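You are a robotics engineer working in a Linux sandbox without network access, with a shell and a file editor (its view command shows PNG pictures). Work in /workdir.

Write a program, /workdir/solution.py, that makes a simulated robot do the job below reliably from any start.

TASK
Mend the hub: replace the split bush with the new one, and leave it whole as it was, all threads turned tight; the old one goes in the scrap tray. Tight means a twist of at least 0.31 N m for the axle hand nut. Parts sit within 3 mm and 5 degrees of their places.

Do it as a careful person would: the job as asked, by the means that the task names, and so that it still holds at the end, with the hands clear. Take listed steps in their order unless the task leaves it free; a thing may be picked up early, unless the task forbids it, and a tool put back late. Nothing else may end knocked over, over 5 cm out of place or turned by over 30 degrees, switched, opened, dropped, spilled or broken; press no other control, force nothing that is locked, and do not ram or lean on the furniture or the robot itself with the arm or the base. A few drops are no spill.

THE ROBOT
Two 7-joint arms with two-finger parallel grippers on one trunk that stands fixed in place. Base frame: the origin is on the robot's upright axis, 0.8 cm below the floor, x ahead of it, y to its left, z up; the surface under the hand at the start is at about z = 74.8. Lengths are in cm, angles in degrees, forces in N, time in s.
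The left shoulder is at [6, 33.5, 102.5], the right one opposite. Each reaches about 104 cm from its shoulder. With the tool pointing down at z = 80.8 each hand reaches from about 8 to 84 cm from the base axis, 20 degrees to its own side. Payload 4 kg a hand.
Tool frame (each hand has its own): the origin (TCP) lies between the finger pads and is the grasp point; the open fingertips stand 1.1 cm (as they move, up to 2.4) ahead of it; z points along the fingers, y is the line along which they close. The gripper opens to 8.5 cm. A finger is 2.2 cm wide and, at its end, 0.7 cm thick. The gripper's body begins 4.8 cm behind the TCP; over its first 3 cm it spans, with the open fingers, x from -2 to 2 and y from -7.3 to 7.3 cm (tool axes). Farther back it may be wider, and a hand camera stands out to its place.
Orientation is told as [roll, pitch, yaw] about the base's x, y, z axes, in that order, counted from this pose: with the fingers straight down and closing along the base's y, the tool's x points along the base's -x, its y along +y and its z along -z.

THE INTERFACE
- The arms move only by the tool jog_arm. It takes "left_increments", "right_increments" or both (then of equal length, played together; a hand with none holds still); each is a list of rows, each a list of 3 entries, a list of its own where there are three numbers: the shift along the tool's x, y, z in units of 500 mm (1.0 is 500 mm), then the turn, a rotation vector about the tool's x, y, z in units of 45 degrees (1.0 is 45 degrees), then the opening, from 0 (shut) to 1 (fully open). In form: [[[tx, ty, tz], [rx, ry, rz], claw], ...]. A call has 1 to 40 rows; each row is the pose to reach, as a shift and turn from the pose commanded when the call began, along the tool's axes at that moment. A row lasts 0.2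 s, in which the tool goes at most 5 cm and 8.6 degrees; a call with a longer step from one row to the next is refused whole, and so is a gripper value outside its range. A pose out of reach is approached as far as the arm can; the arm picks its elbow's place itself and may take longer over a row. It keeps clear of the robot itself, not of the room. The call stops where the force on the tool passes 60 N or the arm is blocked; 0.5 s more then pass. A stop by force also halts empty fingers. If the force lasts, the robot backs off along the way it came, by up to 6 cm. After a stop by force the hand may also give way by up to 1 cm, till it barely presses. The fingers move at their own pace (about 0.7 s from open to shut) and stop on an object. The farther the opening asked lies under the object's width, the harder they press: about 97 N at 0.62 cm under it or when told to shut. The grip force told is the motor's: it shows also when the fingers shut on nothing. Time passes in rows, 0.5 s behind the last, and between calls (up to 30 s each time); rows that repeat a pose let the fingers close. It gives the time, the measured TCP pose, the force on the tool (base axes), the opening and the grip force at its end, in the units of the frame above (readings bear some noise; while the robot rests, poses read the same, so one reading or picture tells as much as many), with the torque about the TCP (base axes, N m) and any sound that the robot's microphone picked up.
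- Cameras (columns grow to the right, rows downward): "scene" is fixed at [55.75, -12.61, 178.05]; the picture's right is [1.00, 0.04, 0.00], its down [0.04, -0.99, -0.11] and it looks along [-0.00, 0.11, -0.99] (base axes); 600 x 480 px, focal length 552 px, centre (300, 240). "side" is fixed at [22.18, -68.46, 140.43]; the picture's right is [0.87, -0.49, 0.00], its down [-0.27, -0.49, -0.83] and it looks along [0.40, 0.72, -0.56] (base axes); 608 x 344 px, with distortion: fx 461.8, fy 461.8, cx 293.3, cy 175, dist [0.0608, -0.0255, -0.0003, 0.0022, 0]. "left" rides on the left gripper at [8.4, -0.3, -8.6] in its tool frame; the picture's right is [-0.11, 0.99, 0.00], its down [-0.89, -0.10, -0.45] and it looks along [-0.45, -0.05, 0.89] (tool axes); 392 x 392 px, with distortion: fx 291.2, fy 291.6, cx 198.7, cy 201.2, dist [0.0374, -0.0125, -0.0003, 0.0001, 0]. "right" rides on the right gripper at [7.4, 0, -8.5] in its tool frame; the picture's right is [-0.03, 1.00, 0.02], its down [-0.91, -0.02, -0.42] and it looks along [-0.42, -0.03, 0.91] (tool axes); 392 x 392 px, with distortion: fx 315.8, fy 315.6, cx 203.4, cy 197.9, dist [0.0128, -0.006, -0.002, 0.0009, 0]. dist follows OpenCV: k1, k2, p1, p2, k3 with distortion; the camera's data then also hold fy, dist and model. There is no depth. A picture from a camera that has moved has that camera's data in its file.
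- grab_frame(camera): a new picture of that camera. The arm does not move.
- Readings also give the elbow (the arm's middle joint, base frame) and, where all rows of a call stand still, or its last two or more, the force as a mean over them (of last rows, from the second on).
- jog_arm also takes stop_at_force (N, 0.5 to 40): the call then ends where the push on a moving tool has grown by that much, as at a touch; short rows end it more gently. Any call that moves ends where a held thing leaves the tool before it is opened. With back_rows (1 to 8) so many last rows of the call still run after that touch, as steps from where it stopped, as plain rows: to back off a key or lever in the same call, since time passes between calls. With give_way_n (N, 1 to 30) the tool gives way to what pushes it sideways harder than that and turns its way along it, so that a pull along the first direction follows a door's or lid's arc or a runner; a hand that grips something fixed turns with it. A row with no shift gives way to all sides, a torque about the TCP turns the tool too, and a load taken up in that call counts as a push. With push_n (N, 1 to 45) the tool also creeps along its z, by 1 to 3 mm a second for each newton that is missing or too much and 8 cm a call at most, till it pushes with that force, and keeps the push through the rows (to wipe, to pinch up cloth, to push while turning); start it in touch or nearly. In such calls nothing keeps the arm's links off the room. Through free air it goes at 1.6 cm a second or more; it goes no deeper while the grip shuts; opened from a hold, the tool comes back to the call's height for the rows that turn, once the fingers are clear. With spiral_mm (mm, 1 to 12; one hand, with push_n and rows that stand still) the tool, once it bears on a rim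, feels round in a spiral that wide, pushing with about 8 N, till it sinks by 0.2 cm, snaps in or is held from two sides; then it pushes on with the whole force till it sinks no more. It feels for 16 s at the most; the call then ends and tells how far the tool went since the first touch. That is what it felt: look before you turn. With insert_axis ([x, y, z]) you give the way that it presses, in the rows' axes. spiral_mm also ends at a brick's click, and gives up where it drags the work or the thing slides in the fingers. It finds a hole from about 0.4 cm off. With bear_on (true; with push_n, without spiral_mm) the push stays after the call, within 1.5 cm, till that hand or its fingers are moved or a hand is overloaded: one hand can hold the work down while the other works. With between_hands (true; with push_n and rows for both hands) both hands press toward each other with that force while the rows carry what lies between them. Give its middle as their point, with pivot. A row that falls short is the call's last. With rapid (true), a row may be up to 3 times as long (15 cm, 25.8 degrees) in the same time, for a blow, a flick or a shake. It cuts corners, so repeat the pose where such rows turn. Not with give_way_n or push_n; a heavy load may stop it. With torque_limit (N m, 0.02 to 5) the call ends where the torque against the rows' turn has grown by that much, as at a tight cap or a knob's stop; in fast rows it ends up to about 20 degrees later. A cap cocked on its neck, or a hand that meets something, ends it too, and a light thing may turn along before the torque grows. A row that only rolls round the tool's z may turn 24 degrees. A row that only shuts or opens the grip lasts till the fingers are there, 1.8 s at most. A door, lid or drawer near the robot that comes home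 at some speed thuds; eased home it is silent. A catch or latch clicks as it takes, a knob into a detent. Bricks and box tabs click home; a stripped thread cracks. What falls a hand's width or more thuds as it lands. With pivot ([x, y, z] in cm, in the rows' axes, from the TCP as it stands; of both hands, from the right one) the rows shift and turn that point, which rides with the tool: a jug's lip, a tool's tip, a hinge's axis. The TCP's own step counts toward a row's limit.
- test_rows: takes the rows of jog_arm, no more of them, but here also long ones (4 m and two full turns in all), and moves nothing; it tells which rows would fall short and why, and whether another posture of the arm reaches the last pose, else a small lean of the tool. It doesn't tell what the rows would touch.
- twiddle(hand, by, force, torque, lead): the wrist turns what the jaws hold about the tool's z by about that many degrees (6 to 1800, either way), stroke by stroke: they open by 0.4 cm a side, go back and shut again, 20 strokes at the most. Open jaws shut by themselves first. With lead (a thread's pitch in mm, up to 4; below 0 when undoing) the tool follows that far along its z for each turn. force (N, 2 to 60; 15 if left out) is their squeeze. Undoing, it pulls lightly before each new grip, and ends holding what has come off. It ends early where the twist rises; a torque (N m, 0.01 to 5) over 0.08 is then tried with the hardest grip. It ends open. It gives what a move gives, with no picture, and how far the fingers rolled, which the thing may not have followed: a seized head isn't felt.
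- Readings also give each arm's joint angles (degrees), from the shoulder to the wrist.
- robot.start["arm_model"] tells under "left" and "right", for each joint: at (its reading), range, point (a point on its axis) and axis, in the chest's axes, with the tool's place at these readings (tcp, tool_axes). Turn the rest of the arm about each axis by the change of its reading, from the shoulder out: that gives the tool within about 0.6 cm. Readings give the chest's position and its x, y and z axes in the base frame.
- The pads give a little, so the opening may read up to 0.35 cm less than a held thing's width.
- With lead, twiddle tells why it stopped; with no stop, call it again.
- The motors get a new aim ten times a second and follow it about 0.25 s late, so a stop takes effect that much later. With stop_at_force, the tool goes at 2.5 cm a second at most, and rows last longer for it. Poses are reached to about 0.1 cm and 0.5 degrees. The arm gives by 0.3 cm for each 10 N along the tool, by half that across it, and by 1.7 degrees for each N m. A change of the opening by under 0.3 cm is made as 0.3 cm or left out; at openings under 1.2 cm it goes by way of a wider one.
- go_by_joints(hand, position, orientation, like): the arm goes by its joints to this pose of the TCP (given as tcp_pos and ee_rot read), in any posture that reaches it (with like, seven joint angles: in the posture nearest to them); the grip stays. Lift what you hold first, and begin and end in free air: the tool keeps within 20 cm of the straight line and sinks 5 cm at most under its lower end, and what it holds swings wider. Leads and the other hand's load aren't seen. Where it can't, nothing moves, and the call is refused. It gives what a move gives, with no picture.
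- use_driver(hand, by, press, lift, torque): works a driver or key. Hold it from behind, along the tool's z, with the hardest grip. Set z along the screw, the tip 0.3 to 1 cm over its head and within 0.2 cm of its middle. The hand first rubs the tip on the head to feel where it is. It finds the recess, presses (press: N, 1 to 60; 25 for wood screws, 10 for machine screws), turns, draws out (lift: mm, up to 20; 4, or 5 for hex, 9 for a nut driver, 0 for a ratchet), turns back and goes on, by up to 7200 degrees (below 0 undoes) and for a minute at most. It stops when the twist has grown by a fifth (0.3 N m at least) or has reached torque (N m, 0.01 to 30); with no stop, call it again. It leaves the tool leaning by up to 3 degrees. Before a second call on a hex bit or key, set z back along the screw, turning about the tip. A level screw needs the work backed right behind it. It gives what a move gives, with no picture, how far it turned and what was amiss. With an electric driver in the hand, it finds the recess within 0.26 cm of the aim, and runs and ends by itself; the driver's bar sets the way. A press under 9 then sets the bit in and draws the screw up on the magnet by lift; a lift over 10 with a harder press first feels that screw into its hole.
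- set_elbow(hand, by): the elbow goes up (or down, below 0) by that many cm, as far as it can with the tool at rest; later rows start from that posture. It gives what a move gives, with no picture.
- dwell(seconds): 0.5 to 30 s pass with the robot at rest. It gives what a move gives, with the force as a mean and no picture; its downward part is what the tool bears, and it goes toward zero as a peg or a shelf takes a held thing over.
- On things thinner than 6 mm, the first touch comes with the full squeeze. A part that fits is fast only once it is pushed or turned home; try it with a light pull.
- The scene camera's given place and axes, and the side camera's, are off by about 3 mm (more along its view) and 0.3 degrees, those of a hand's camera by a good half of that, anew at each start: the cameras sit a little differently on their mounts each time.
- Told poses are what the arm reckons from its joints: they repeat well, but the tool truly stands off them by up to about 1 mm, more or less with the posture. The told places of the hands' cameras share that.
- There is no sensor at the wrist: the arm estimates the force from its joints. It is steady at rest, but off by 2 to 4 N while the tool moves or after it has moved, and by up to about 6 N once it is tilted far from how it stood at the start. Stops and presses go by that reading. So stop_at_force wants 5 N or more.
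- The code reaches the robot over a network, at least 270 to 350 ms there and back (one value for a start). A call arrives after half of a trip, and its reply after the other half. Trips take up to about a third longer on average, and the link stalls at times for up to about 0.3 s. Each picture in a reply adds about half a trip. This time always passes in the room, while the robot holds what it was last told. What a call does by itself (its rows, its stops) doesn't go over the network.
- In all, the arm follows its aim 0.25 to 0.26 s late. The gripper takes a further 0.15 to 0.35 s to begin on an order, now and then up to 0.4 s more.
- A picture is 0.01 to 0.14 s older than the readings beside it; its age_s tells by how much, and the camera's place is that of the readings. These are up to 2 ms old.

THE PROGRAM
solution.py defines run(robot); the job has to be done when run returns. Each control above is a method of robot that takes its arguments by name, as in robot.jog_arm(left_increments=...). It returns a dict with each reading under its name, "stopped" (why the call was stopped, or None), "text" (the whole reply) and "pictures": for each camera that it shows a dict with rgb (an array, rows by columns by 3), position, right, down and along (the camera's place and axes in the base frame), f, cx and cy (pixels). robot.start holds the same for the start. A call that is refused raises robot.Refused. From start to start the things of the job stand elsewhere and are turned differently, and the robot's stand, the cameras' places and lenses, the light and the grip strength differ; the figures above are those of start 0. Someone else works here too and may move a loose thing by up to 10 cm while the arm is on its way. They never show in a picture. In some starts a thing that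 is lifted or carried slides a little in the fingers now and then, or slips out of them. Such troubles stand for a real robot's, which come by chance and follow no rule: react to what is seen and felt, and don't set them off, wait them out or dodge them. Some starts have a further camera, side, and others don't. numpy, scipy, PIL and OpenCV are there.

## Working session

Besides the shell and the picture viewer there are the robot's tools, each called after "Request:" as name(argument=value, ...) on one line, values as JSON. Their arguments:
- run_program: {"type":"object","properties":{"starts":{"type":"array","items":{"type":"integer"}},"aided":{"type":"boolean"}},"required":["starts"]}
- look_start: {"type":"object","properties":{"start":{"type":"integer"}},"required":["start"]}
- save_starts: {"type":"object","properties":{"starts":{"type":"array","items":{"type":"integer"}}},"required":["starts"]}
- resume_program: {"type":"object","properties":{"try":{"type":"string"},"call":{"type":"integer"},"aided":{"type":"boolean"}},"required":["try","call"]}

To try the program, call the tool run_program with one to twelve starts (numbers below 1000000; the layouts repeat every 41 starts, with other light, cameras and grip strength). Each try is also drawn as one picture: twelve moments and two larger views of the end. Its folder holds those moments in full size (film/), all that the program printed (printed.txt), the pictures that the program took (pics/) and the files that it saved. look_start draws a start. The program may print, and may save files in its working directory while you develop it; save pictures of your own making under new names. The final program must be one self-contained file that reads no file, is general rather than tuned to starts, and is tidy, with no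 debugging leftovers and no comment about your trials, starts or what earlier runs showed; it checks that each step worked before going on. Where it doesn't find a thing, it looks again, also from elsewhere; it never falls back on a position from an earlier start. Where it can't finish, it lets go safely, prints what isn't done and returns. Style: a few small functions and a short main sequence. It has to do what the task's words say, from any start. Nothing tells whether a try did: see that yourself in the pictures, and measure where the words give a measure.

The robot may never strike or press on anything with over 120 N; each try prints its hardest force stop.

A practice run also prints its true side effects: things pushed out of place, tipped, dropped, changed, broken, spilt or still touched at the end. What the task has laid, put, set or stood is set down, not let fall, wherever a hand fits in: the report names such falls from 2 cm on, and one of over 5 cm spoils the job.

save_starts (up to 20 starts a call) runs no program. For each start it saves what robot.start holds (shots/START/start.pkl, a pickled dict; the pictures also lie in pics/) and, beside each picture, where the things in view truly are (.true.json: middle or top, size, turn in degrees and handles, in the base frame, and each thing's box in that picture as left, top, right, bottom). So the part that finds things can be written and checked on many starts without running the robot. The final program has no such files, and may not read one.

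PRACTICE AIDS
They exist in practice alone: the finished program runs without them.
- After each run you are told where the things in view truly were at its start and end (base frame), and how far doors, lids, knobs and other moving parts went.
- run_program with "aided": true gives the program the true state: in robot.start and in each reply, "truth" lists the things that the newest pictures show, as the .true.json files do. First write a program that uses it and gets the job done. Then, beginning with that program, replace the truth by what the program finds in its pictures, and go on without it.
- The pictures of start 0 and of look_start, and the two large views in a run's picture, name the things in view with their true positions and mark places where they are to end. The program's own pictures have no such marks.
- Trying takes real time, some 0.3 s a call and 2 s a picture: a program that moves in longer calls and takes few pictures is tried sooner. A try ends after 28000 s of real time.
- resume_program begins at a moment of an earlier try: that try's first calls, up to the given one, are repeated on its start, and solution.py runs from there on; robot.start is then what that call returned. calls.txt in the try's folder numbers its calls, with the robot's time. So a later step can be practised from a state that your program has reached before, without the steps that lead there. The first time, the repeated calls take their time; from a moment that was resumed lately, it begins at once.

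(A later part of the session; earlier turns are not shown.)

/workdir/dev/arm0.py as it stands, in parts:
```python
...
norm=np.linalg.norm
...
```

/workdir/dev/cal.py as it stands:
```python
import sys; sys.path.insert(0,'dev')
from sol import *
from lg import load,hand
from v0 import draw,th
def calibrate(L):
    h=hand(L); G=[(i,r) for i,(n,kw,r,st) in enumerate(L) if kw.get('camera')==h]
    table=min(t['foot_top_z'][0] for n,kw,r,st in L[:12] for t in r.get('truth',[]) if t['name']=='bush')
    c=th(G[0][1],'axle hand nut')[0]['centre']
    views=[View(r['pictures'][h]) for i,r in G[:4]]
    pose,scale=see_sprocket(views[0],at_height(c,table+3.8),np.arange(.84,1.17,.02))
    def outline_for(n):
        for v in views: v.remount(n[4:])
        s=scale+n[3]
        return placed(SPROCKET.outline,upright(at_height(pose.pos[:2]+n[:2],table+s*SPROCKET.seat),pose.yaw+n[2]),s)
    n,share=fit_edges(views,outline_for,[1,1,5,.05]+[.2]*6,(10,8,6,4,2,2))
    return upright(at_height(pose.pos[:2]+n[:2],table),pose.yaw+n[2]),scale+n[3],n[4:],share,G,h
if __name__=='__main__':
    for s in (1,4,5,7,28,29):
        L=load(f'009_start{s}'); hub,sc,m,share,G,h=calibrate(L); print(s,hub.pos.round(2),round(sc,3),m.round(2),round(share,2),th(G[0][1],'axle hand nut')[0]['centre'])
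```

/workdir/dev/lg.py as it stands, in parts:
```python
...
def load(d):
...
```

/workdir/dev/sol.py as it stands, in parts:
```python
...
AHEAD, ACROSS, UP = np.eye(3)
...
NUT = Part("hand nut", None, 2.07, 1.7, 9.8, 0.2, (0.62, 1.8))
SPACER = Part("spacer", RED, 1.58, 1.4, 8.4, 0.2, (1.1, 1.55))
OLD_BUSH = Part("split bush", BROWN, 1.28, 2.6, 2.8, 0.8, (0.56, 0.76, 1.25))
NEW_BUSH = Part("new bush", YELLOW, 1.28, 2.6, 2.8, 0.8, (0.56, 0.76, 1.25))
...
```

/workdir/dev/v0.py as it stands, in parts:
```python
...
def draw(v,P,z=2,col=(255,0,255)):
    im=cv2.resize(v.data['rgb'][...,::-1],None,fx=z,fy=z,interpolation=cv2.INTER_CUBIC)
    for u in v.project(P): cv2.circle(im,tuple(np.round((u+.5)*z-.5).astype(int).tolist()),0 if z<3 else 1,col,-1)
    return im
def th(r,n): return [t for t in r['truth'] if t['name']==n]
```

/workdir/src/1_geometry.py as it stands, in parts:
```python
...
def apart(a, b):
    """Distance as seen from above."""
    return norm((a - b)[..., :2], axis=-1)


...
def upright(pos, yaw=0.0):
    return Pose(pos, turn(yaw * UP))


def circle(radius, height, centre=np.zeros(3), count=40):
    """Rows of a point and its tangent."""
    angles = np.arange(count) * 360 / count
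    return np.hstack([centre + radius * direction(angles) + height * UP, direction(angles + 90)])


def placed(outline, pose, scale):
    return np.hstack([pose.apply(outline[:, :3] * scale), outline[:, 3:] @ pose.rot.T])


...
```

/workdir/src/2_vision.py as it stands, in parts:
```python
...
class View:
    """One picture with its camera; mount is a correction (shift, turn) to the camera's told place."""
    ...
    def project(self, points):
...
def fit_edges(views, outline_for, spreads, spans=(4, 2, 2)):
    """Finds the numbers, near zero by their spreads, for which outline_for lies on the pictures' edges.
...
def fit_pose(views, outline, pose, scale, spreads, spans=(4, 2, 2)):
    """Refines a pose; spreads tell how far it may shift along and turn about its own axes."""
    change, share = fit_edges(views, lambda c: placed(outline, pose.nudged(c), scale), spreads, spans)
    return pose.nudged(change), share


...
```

```bash
cd /workdir && cat > dev/e7.py <<'E'
from cal import *
P={'axle hand nut':NUT,'axle spacer':SPACER,'split bush':OLD_BUSH,'bush':NEW_BUSH}
tiles=[]
for s in (1,4,28):
    L=load(f'009_start{s}'); hub,sc,m,share,G,h=calibrate(L)
    for name,part in P.items():
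        got=[]
        for i,r in G:
            for t in th(r,name):
                if 'centre' not in t: continue
                c=np.array(t['centre']); d=norm(c-r[h+'_tcp_pos'])
                if d<2.7 and r[h+'_finger_force']>20: got.append((i,r,c))
        if not got: continue
        i,r,c=got[len(got)//3]
        v=View(r['pictures'][h],m); p0=upright(c-UP*part.height*sc/2)
        p,share=fit_pose([v],part.outline,p0,sc,[.3,.3,.02,0,0,0])
        print(s,name,i,(p.pos-p0.pos).round(2),round(share,2),round(r[h+'_gripper_width']/sc,2))
        im=draw(v,placed(part.outline,p,sc)[:,:3],z=3); u=(v.project(c)*3).astype(int)
        tiles.append((255*(im[u[1]-200:u[1]+200,u[0]-200:u[0]+200]/255)**.7).astype(np.uint8))
cv2.imwrite('pics/m.png',np.vstack([np.hstack(tiles[k:k+4]) for k in range(0,len(tiles),4)]))
E
python3 dev/e7.py
```

```text
1 axle hand nut 29 [-0.07  0.04  0.01] 0.91 4.03
1 axle spacer 49 [-0.03 -0.02 -0.  ] 0.77 3.12
1 split bush 87 [ 0.02 -0.04  0.  ] 0.43 2.58
1 bush 116 [-0.03 -0.08  0.  ] 0.5 2.58
4 axle hand nut 32 [-0.03  0.01  0.01] 1.0 4.13
4 axle spacer 52 [ 0.02 -0.   -0.  ] 0.8 3.08
4 split bush 94 [0.01 0.02 0.  ] 0.47 2.6
4 bush 117 [ 0.09 -0.02 -0.  ] 0.55 2.57
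28 axle hand nut 61 [-0.09 -0.07 -0.  ] 0.58 4.09
28 axle spacer 83 [-0.07 -0.06 -0.  ] 0.7 4.16
28 split bush 102 [-0.01 -0.08  0.  ] 0.56 2.59
28 bush 125 [-0.06  0.02  0.  ] 0.5 2.49
```

View /workdir/pics/m.png

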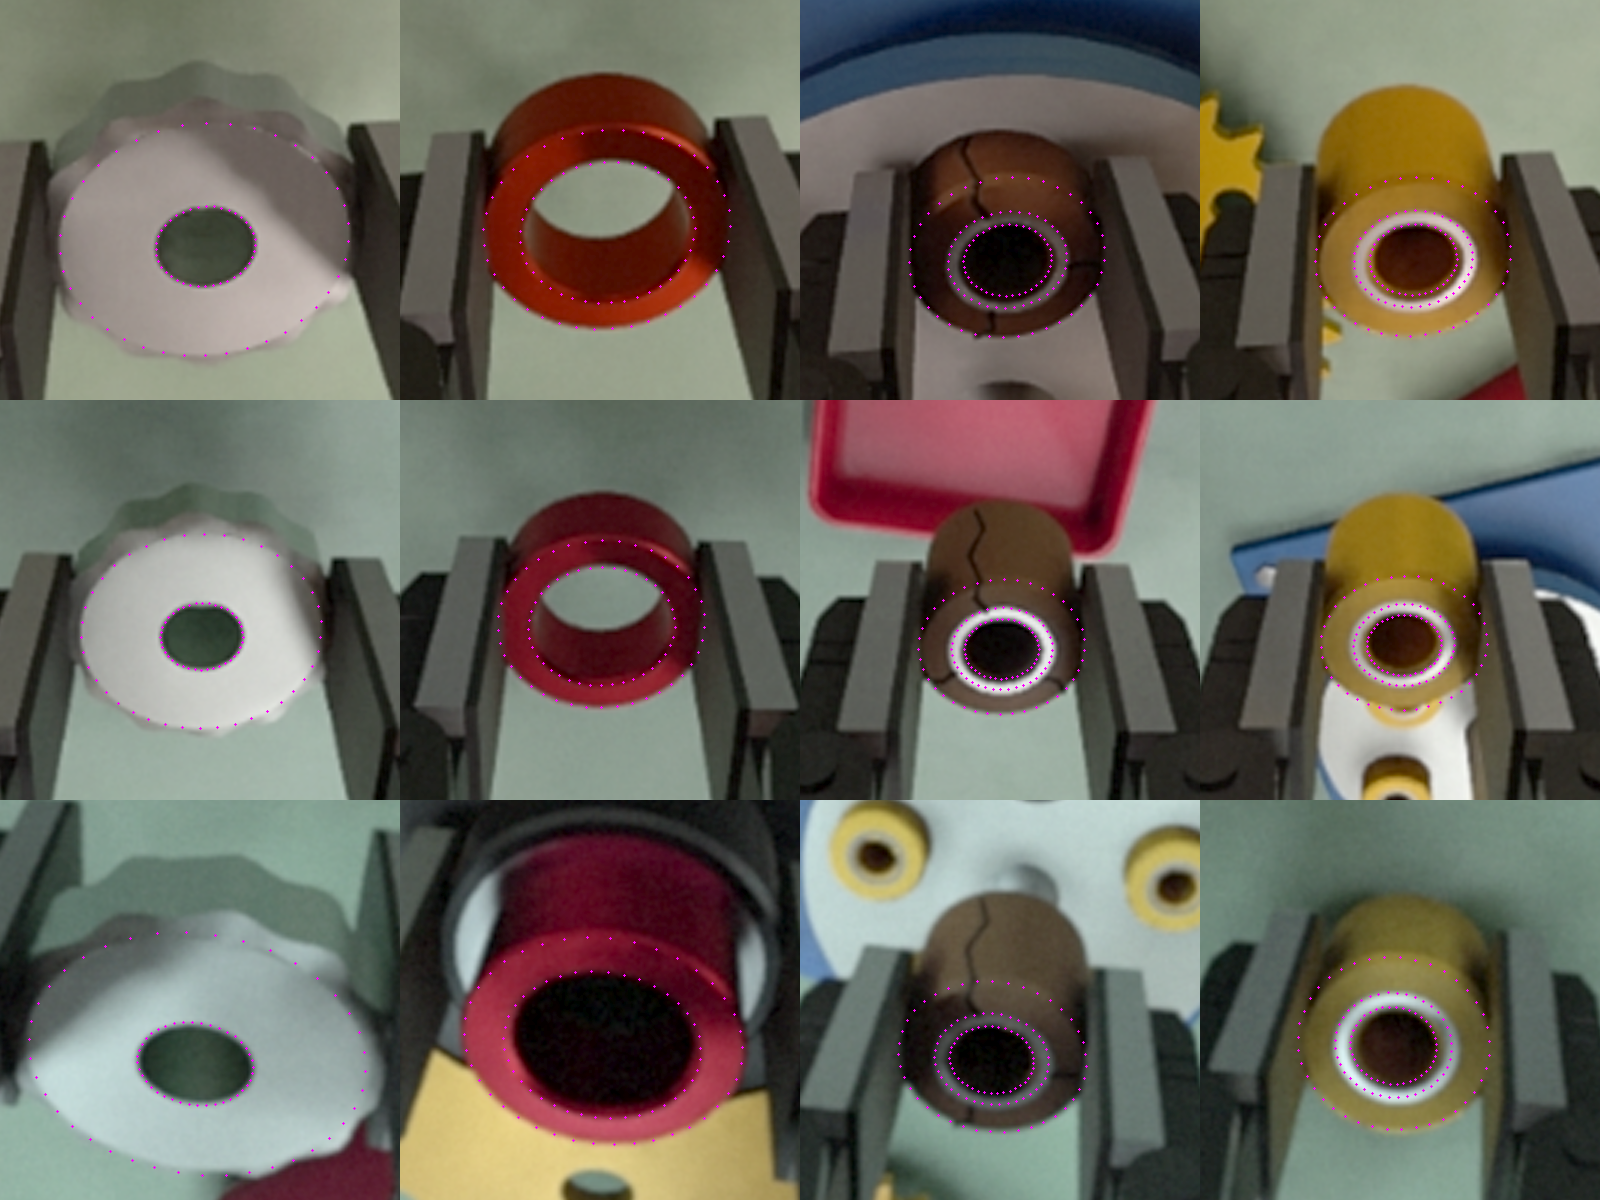

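```bash
cd /workdir && cat > dev/e8.py <<'E'
from cal import *
P={'axle hand nut':(NUT,(.62,1.8)),'axle spacer':(SPACER,(1.1,1.55)),'split bush':(OLD_BUSH,(.6,.79,1.25)),'bush':(NEW_BUSH,(.6,.79,1.25))}
for s in (1,4,29):
    L=load(f'009_start{s}'); hub,sc,m,share,G,h=calibrate(L)
    for name,(part,rr) in P.items():
        R={0:[],1:[]}
        for i,r in G:
            for t in th(r,name):
                if 'centre' not in t or t['tilt']>1: continue
                c=np.array(t['centre']); d=c-r[h+'_tcp_pos']
                if norm(d[:2])>1 or (apart(c,hub.pos)<1 and c[2]<hub.pos[2]+13): continue
                v=View(r['pictures'][h],m); p0=upright(c-UP*part.height*sc/2)
                o=np.vstack([circle(x,part.height) for x in rr])
                p,share=fit_pose([v],o,p0,sc,[.3,.3,0,0,0,0])
                n,share=fit_edges([v],lambda n:placed(np.vstack([circle(x+e,part.height) for x,e in zip(rr,n[2:])]),upright(p.pos+[n[0],n[1],0]),sc),[.1]*(2+len(rr)),(2,2))
                R[int(norm(d)>4)].append([*(p.pos-p0.pos)[:2]+n[:2],*(rr+n[2:]),share,t['size'][2]/sc])
        for k in R:
            if R[k]: print(s,name,k,len(R[k]),np.median(R[k],0).round(3),np.std(R[k],0).round(2))
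E
python3 dev/e8.py
```

```text
1 axle hand nut 0 8 [-0.092  0.038  0.629  1.818  0.875  1.664] [0.06 0.03 0.   0.01 0.04 0.  ]
1 axle hand nut 1 3 [-0.039  0.023  0.609  1.804  0.936  1.664] [0.01 0.   0.   0.   0.01 0.  ]
1 axle spacer 0 8 [-0.07  -0.024  1.111  1.553  0.796  1.37 ] [0.04 0.03 0.   0.01 0.03 0.  ]
1 axle spacer 1 3 [-0.049 -0.017  1.1    1.565  1.     1.37 ] [0.03 0.02 0.   0.   0.05 0.  ]
1 split bush 0 5 [-0.051 -0.016  0.628  0.781  1.214  0.907  2.642] [0.07 0.05 0.   0.   0.   0.03 0.  ]
1 split bush 1 2 [-0.008 -0.008  0.595  0.796  1.286  0.942  2.642] [0.02 0.02 0.   0.   0.   0.   0.  ]
1 bush 0 5 [ 0.    -0.085  0.619  0.786  1.208  0.852  2.642] [0.08 0.02 0.   0.   0.   0.04 0.  ]
1 bush 1 3 [-0.078 -0.032  0.558  0.805  1.272  0.992  2.642] [0.02 0.03 0.03 0.01 0.02 0.04 0.  ]
4 axle hand nut 0 8 [0.053 0.027 0.621 1.807 0.968 1.708] [0.04 0.02 0.   0.   0.05 0.  ]
4 axle hand nut 1 3 [ 0.06  -0.007  0.601  1.819  0.925  1.708] [0.   0.01 0.   0.01 0.02 0.  ]
4 axle spacer 0 7 [0.04  0.034 1.106 1.547 0.801 1.388] [0.02 0.03 0.   0.01 0.04 0.  ]
4 axle spacer 1 3 [ 0.068 -0.009  1.099  1.57   1.     1.388] [0.01 0.01 0.   0.   0.04 0.  ]
4 split bush 0 5 [0.03  0.033 0.618 0.792 1.21  0.909 2.562] [0.05 0.04 0.   0.01 0.01 0.02 0.  ]
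4 split bush 1 2 [0.003 0.015 0.561 0.813 1.288 0.963 2.562] [0.01 0.01 0.01 0.   0.01 0.01 0.  ]
4 bush 0 5 [0.051 0.031 0.613 0.784 1.207 0.921 2.562] [0.03 0.02 0.   0.   0.   0.03 0.  ]
4 bush 1 3 [0.042 0.036 0.55  0.798 1.277 0.967 2.562] [0.02 0.04 0.03 0.02 0.01 0.03 0.  ]
29 axle hand nut 0 8 [ 0.049 -0.037  0.626  1.793  0.936  1.656] [0.04 0.04 0.01 0.01 0.05 0.  ]
29 axle hand nut 1 3 [-0.007 -0.006  0.62   1.807  0.9    1.656] [0.01 0.01 0.   0.01 0.03 0.  ]
29 axle spacer 0 6 [ 0.035 -0.051  1.088  1.537  0.788  1.449] [0.05 0.04 0.   0.   0.04 0.  ]
29 axle spacer 1 3 [ 0.08  -0.017  1.097  1.56   0.988  1.449] [0.01 0.01 0.01 0.   0.05 0.  ]
29 split bush 0 1 [ 0.032 -0.12   0.62   0.773  1.205  0.948  2.588] [0. 0. 0. 0. 0. 0. 0.]
29 split bush 1 2 [-0.011 -0.047  0.589  0.797  1.28   0.942  2.588] [0.   0.01 0.01 0.   0.   0.   0.  ]
29 bush 0 2 [ 0.085 -0.074  0.614  0.778  1.201  0.921  2.588] [0.02 0.01 0.   0.   0.   0.01 0.  ]
29 bush 1 2 [ 0.035 -0.039  0.53   0.8    1.265  0.958  2.588] [0.   0.   0.01 0.01 0.01 0.04 0.  ]
```

```bash
cd /workdir && python3 - <<'E'
import json,glob,numpy as np
S={}
for f in glob.glob('shots/*/pics/*scene.true.json'):
    d=json.load(open(f)); d=d if isinstance(d,list) else d.get('things',d)
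    for t in d:
        if 'size' in t: S.setdefault(t['name'],[]).append(t['size'])
for k,v in S.items(): print(k,len(v),np.min(v,0),np.max(v,0))
E
cat runs/009_start28/printed.txt | head -20; python3 dev/lg.py 009_start1 12 26 | cut -c1-260; python3 dev/lg.py 009_start1 192 215 | cut -c1-260
```

```text
bush 40 [2.4 2.3 2.4] [2.8 2.7 2.8]
pinned sprocket 40 [16.7 16.8  4.2] [19.6 19.7  5. ]
axle spacer 40 [3.  2.8 1.3] [3.5 3.3 1.5]
axle hand nut 40 [3.9 3.9 1.6] [4.5 4.5 1.8]
cush scrap 40 [ 8.7 11.5] [ 9.4 12.4]
scrap tray 31 [ 9.2 12.   2.8] [10.  12.9  3. ]
rear hub leaflet 3 [41.3 18.9 26.1] [43.4 19.9 27.4]
  off 305.3 [ 0.07 -0.01 -0.89] stopped in row 6 (right hand): the held thing left the tool; the commanded pose is now the measured one
 put 0.0 0.0;  off 334.9 [ 0.03 -0.04 -1.94] None
  off 337.1 [-0.12  0.12  1.98] None
 put -0.31 4.25; put -0.02 4.32; put -0.02 2.69; moved bush [-24.4 -40.3 -15. ]
 put 0.08 2.58; put 0.0 4.32; put 0.07 3.16; put -0.21 4.22;the twist at the wrist rose to the torque asked for
cpu 3
12 34.9 grip jog_ [68.57, 18.89, 92.88] [0.1, -0.1, 167.1] F [-0.5, 1.4, -0.8] w 6.04 
13 36.8 move jog_ [68.49, 18.88, 87.33] [0.1, -0.1, 167.1] F [-0.9, -0.8, 0.6] w 6.04 
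14 36.8 pic grab camera=left
15 100.1  twid by=-1800 lead=-1.8 force=20 [68.47, 18.87, 87.78] [0.2, -0.5, -13.5] F [0.6, 2.3, -0.6] w 6.33  fingers rolled: -720.0 strokes: 5
16 101.8 move jog_ [68.48, 18.88, 87.78] [-0.1, -0.1, -13.5] F [-0.1, -0.5, 0.2] w 6.0 
17 101.8 pic grab camera=left
18 175.1  twid by=-1800 lead=-1.8 force=20 [68.5, 18.9, 88.2] [-0.8, -0.4, -13.5] F [0.3, 0.5, -0.4] w 6.19  fingers rolled: -720.0 strokes: 5
19 176.8 move jog_ [68.48, 18.94, 88.19] [0.0, -0.1, -13.4] F [0.8, 1.0, 0.2] w 5.93 
20 176.8 pic grab camera=left
21 230.2  twid by=-1800 lead=-1.8 force=20 [68.39, 18.93, 89.03] [-0.8, -0.3, -13.6] F [1.0, 1.3, -1.1] w 4.24 it has come off its thread and is still held fingers rolled: -540.0 strokes: 4
22 230.2 pic grab camera=left
23 232.8 move jog_ [68.45, 18.92, 93.46] [-0.1, 0.2, -13.6] F [0.4, 0.8, -1.7] w 4.24 
24 232.8 pic grab camera=left
25 240.0 put>travel>move jog_ [54.07, 9.89, 93.29] [-0.1, 0.4, 154.1] F [-0.6, -0.2, -0.8] w 4.12 
192 512.6 put>travel>move jog_ [68.51, 18.96, 93.39] [-0.1, 0.2, 166.6] F [1.3, 0.7, -0.7] w 4.12 
193 512.6 put>pic grab camera=left
194 514.5 put>move jog_ [68.53, 18.89, 90.88] [0.3, -0.2, 167.1] F [-0.9, -0.4, -1.3] w 4.12 
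195 516.0 put>move jog_ [68.53, 18.85, 91.05] [-0.1, 0.2, 167.1] F [-1.2, 0.4, -0.6] w 4.12 
196 516.0 put>pic grab camera=left
197 520.1 put>move jog_ stop_at_force=8 [68.55, 18.88, 88.23] [-0.1, 0.1, 167.1] F [2.9, -0.1, 5.2] w 4.12 
198 520.1 put>pic grab camera=left
199 523.0 put>grip jog_ [68.55, 18.88, 88.24] [0.0, 0.1, 167.1] F [1.3, 0.4, 0.3] w 6.0 
200 524.4 put>move jog_ [68.41, 18.95, 92.98] [0.0, 0.1, 167.1] F [-0.1, -0.4, 0.5] w 6.0 
201 524.4 put>pic grab camera=left
202 526.8 move jog_ [68.42, 18.93, 88.13] [-0.1, -0.1, 167.1] F [0.3, 0.2, 0.8] w 6.0 
203 526.8 pic grab camera=left
204 593.3  twid by=1800 lead=1.8 force=20 torque=0.6 [68.46, 18.88, 87.78] [0.4, -0.5, -3.6] F [-0.6, 0.7, -0.7] w 6.12  fingers rolled: 890.0 strokes: 6
205 594.5 move jog_ [68.5, 18.93, 87.79] [-0.1, 0.2, -3.6] F [-0.6, 0.7, -0.3] w 6.08 
206 594.5 pic grab camera=left
207 656.9  twid by=1800 lead=1.8 force=20 torque=0.6 [68.54, 18.86, 87.52] [0.4, -0.3, -3.7] F [-0.6, 0.1, -0.3] w 6.12  fingers rolled: 720.0 strokes: 5
208 658.2 move jog_ [68.49, 18.98, 87.4] [0.1, 0.2, -3.7] F [-0.1, 0.8, -0.1] w 6.12 
209 658.2 pic grab camera=left
210 700.4  twid by=1800 lead=1.8 force=20 torque=0.6 [68.48, 18.88, 87.33] [0.2, -0.1, 58.6] F [0.5, 0.7, -0.8] w 6.12 the twist at the wrist rose to the torque asked for fingers rolled: 322.0 strokes: 4
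211 700.4 pic grab camera=left
212 702.6 move jog_ [68.46, 18.91, 94.95] [0.1, -0.1, 58.6] F [-0.4, -1.6, 0.8] w 6.12 
213 702.6 pic grab camera=left
214 705.5 move jog_ [53.88, 22.34, 104.85] [-0.1, 0.1, 58.5] F [-0.9, 0.7, 0.2] w 6.12 
```

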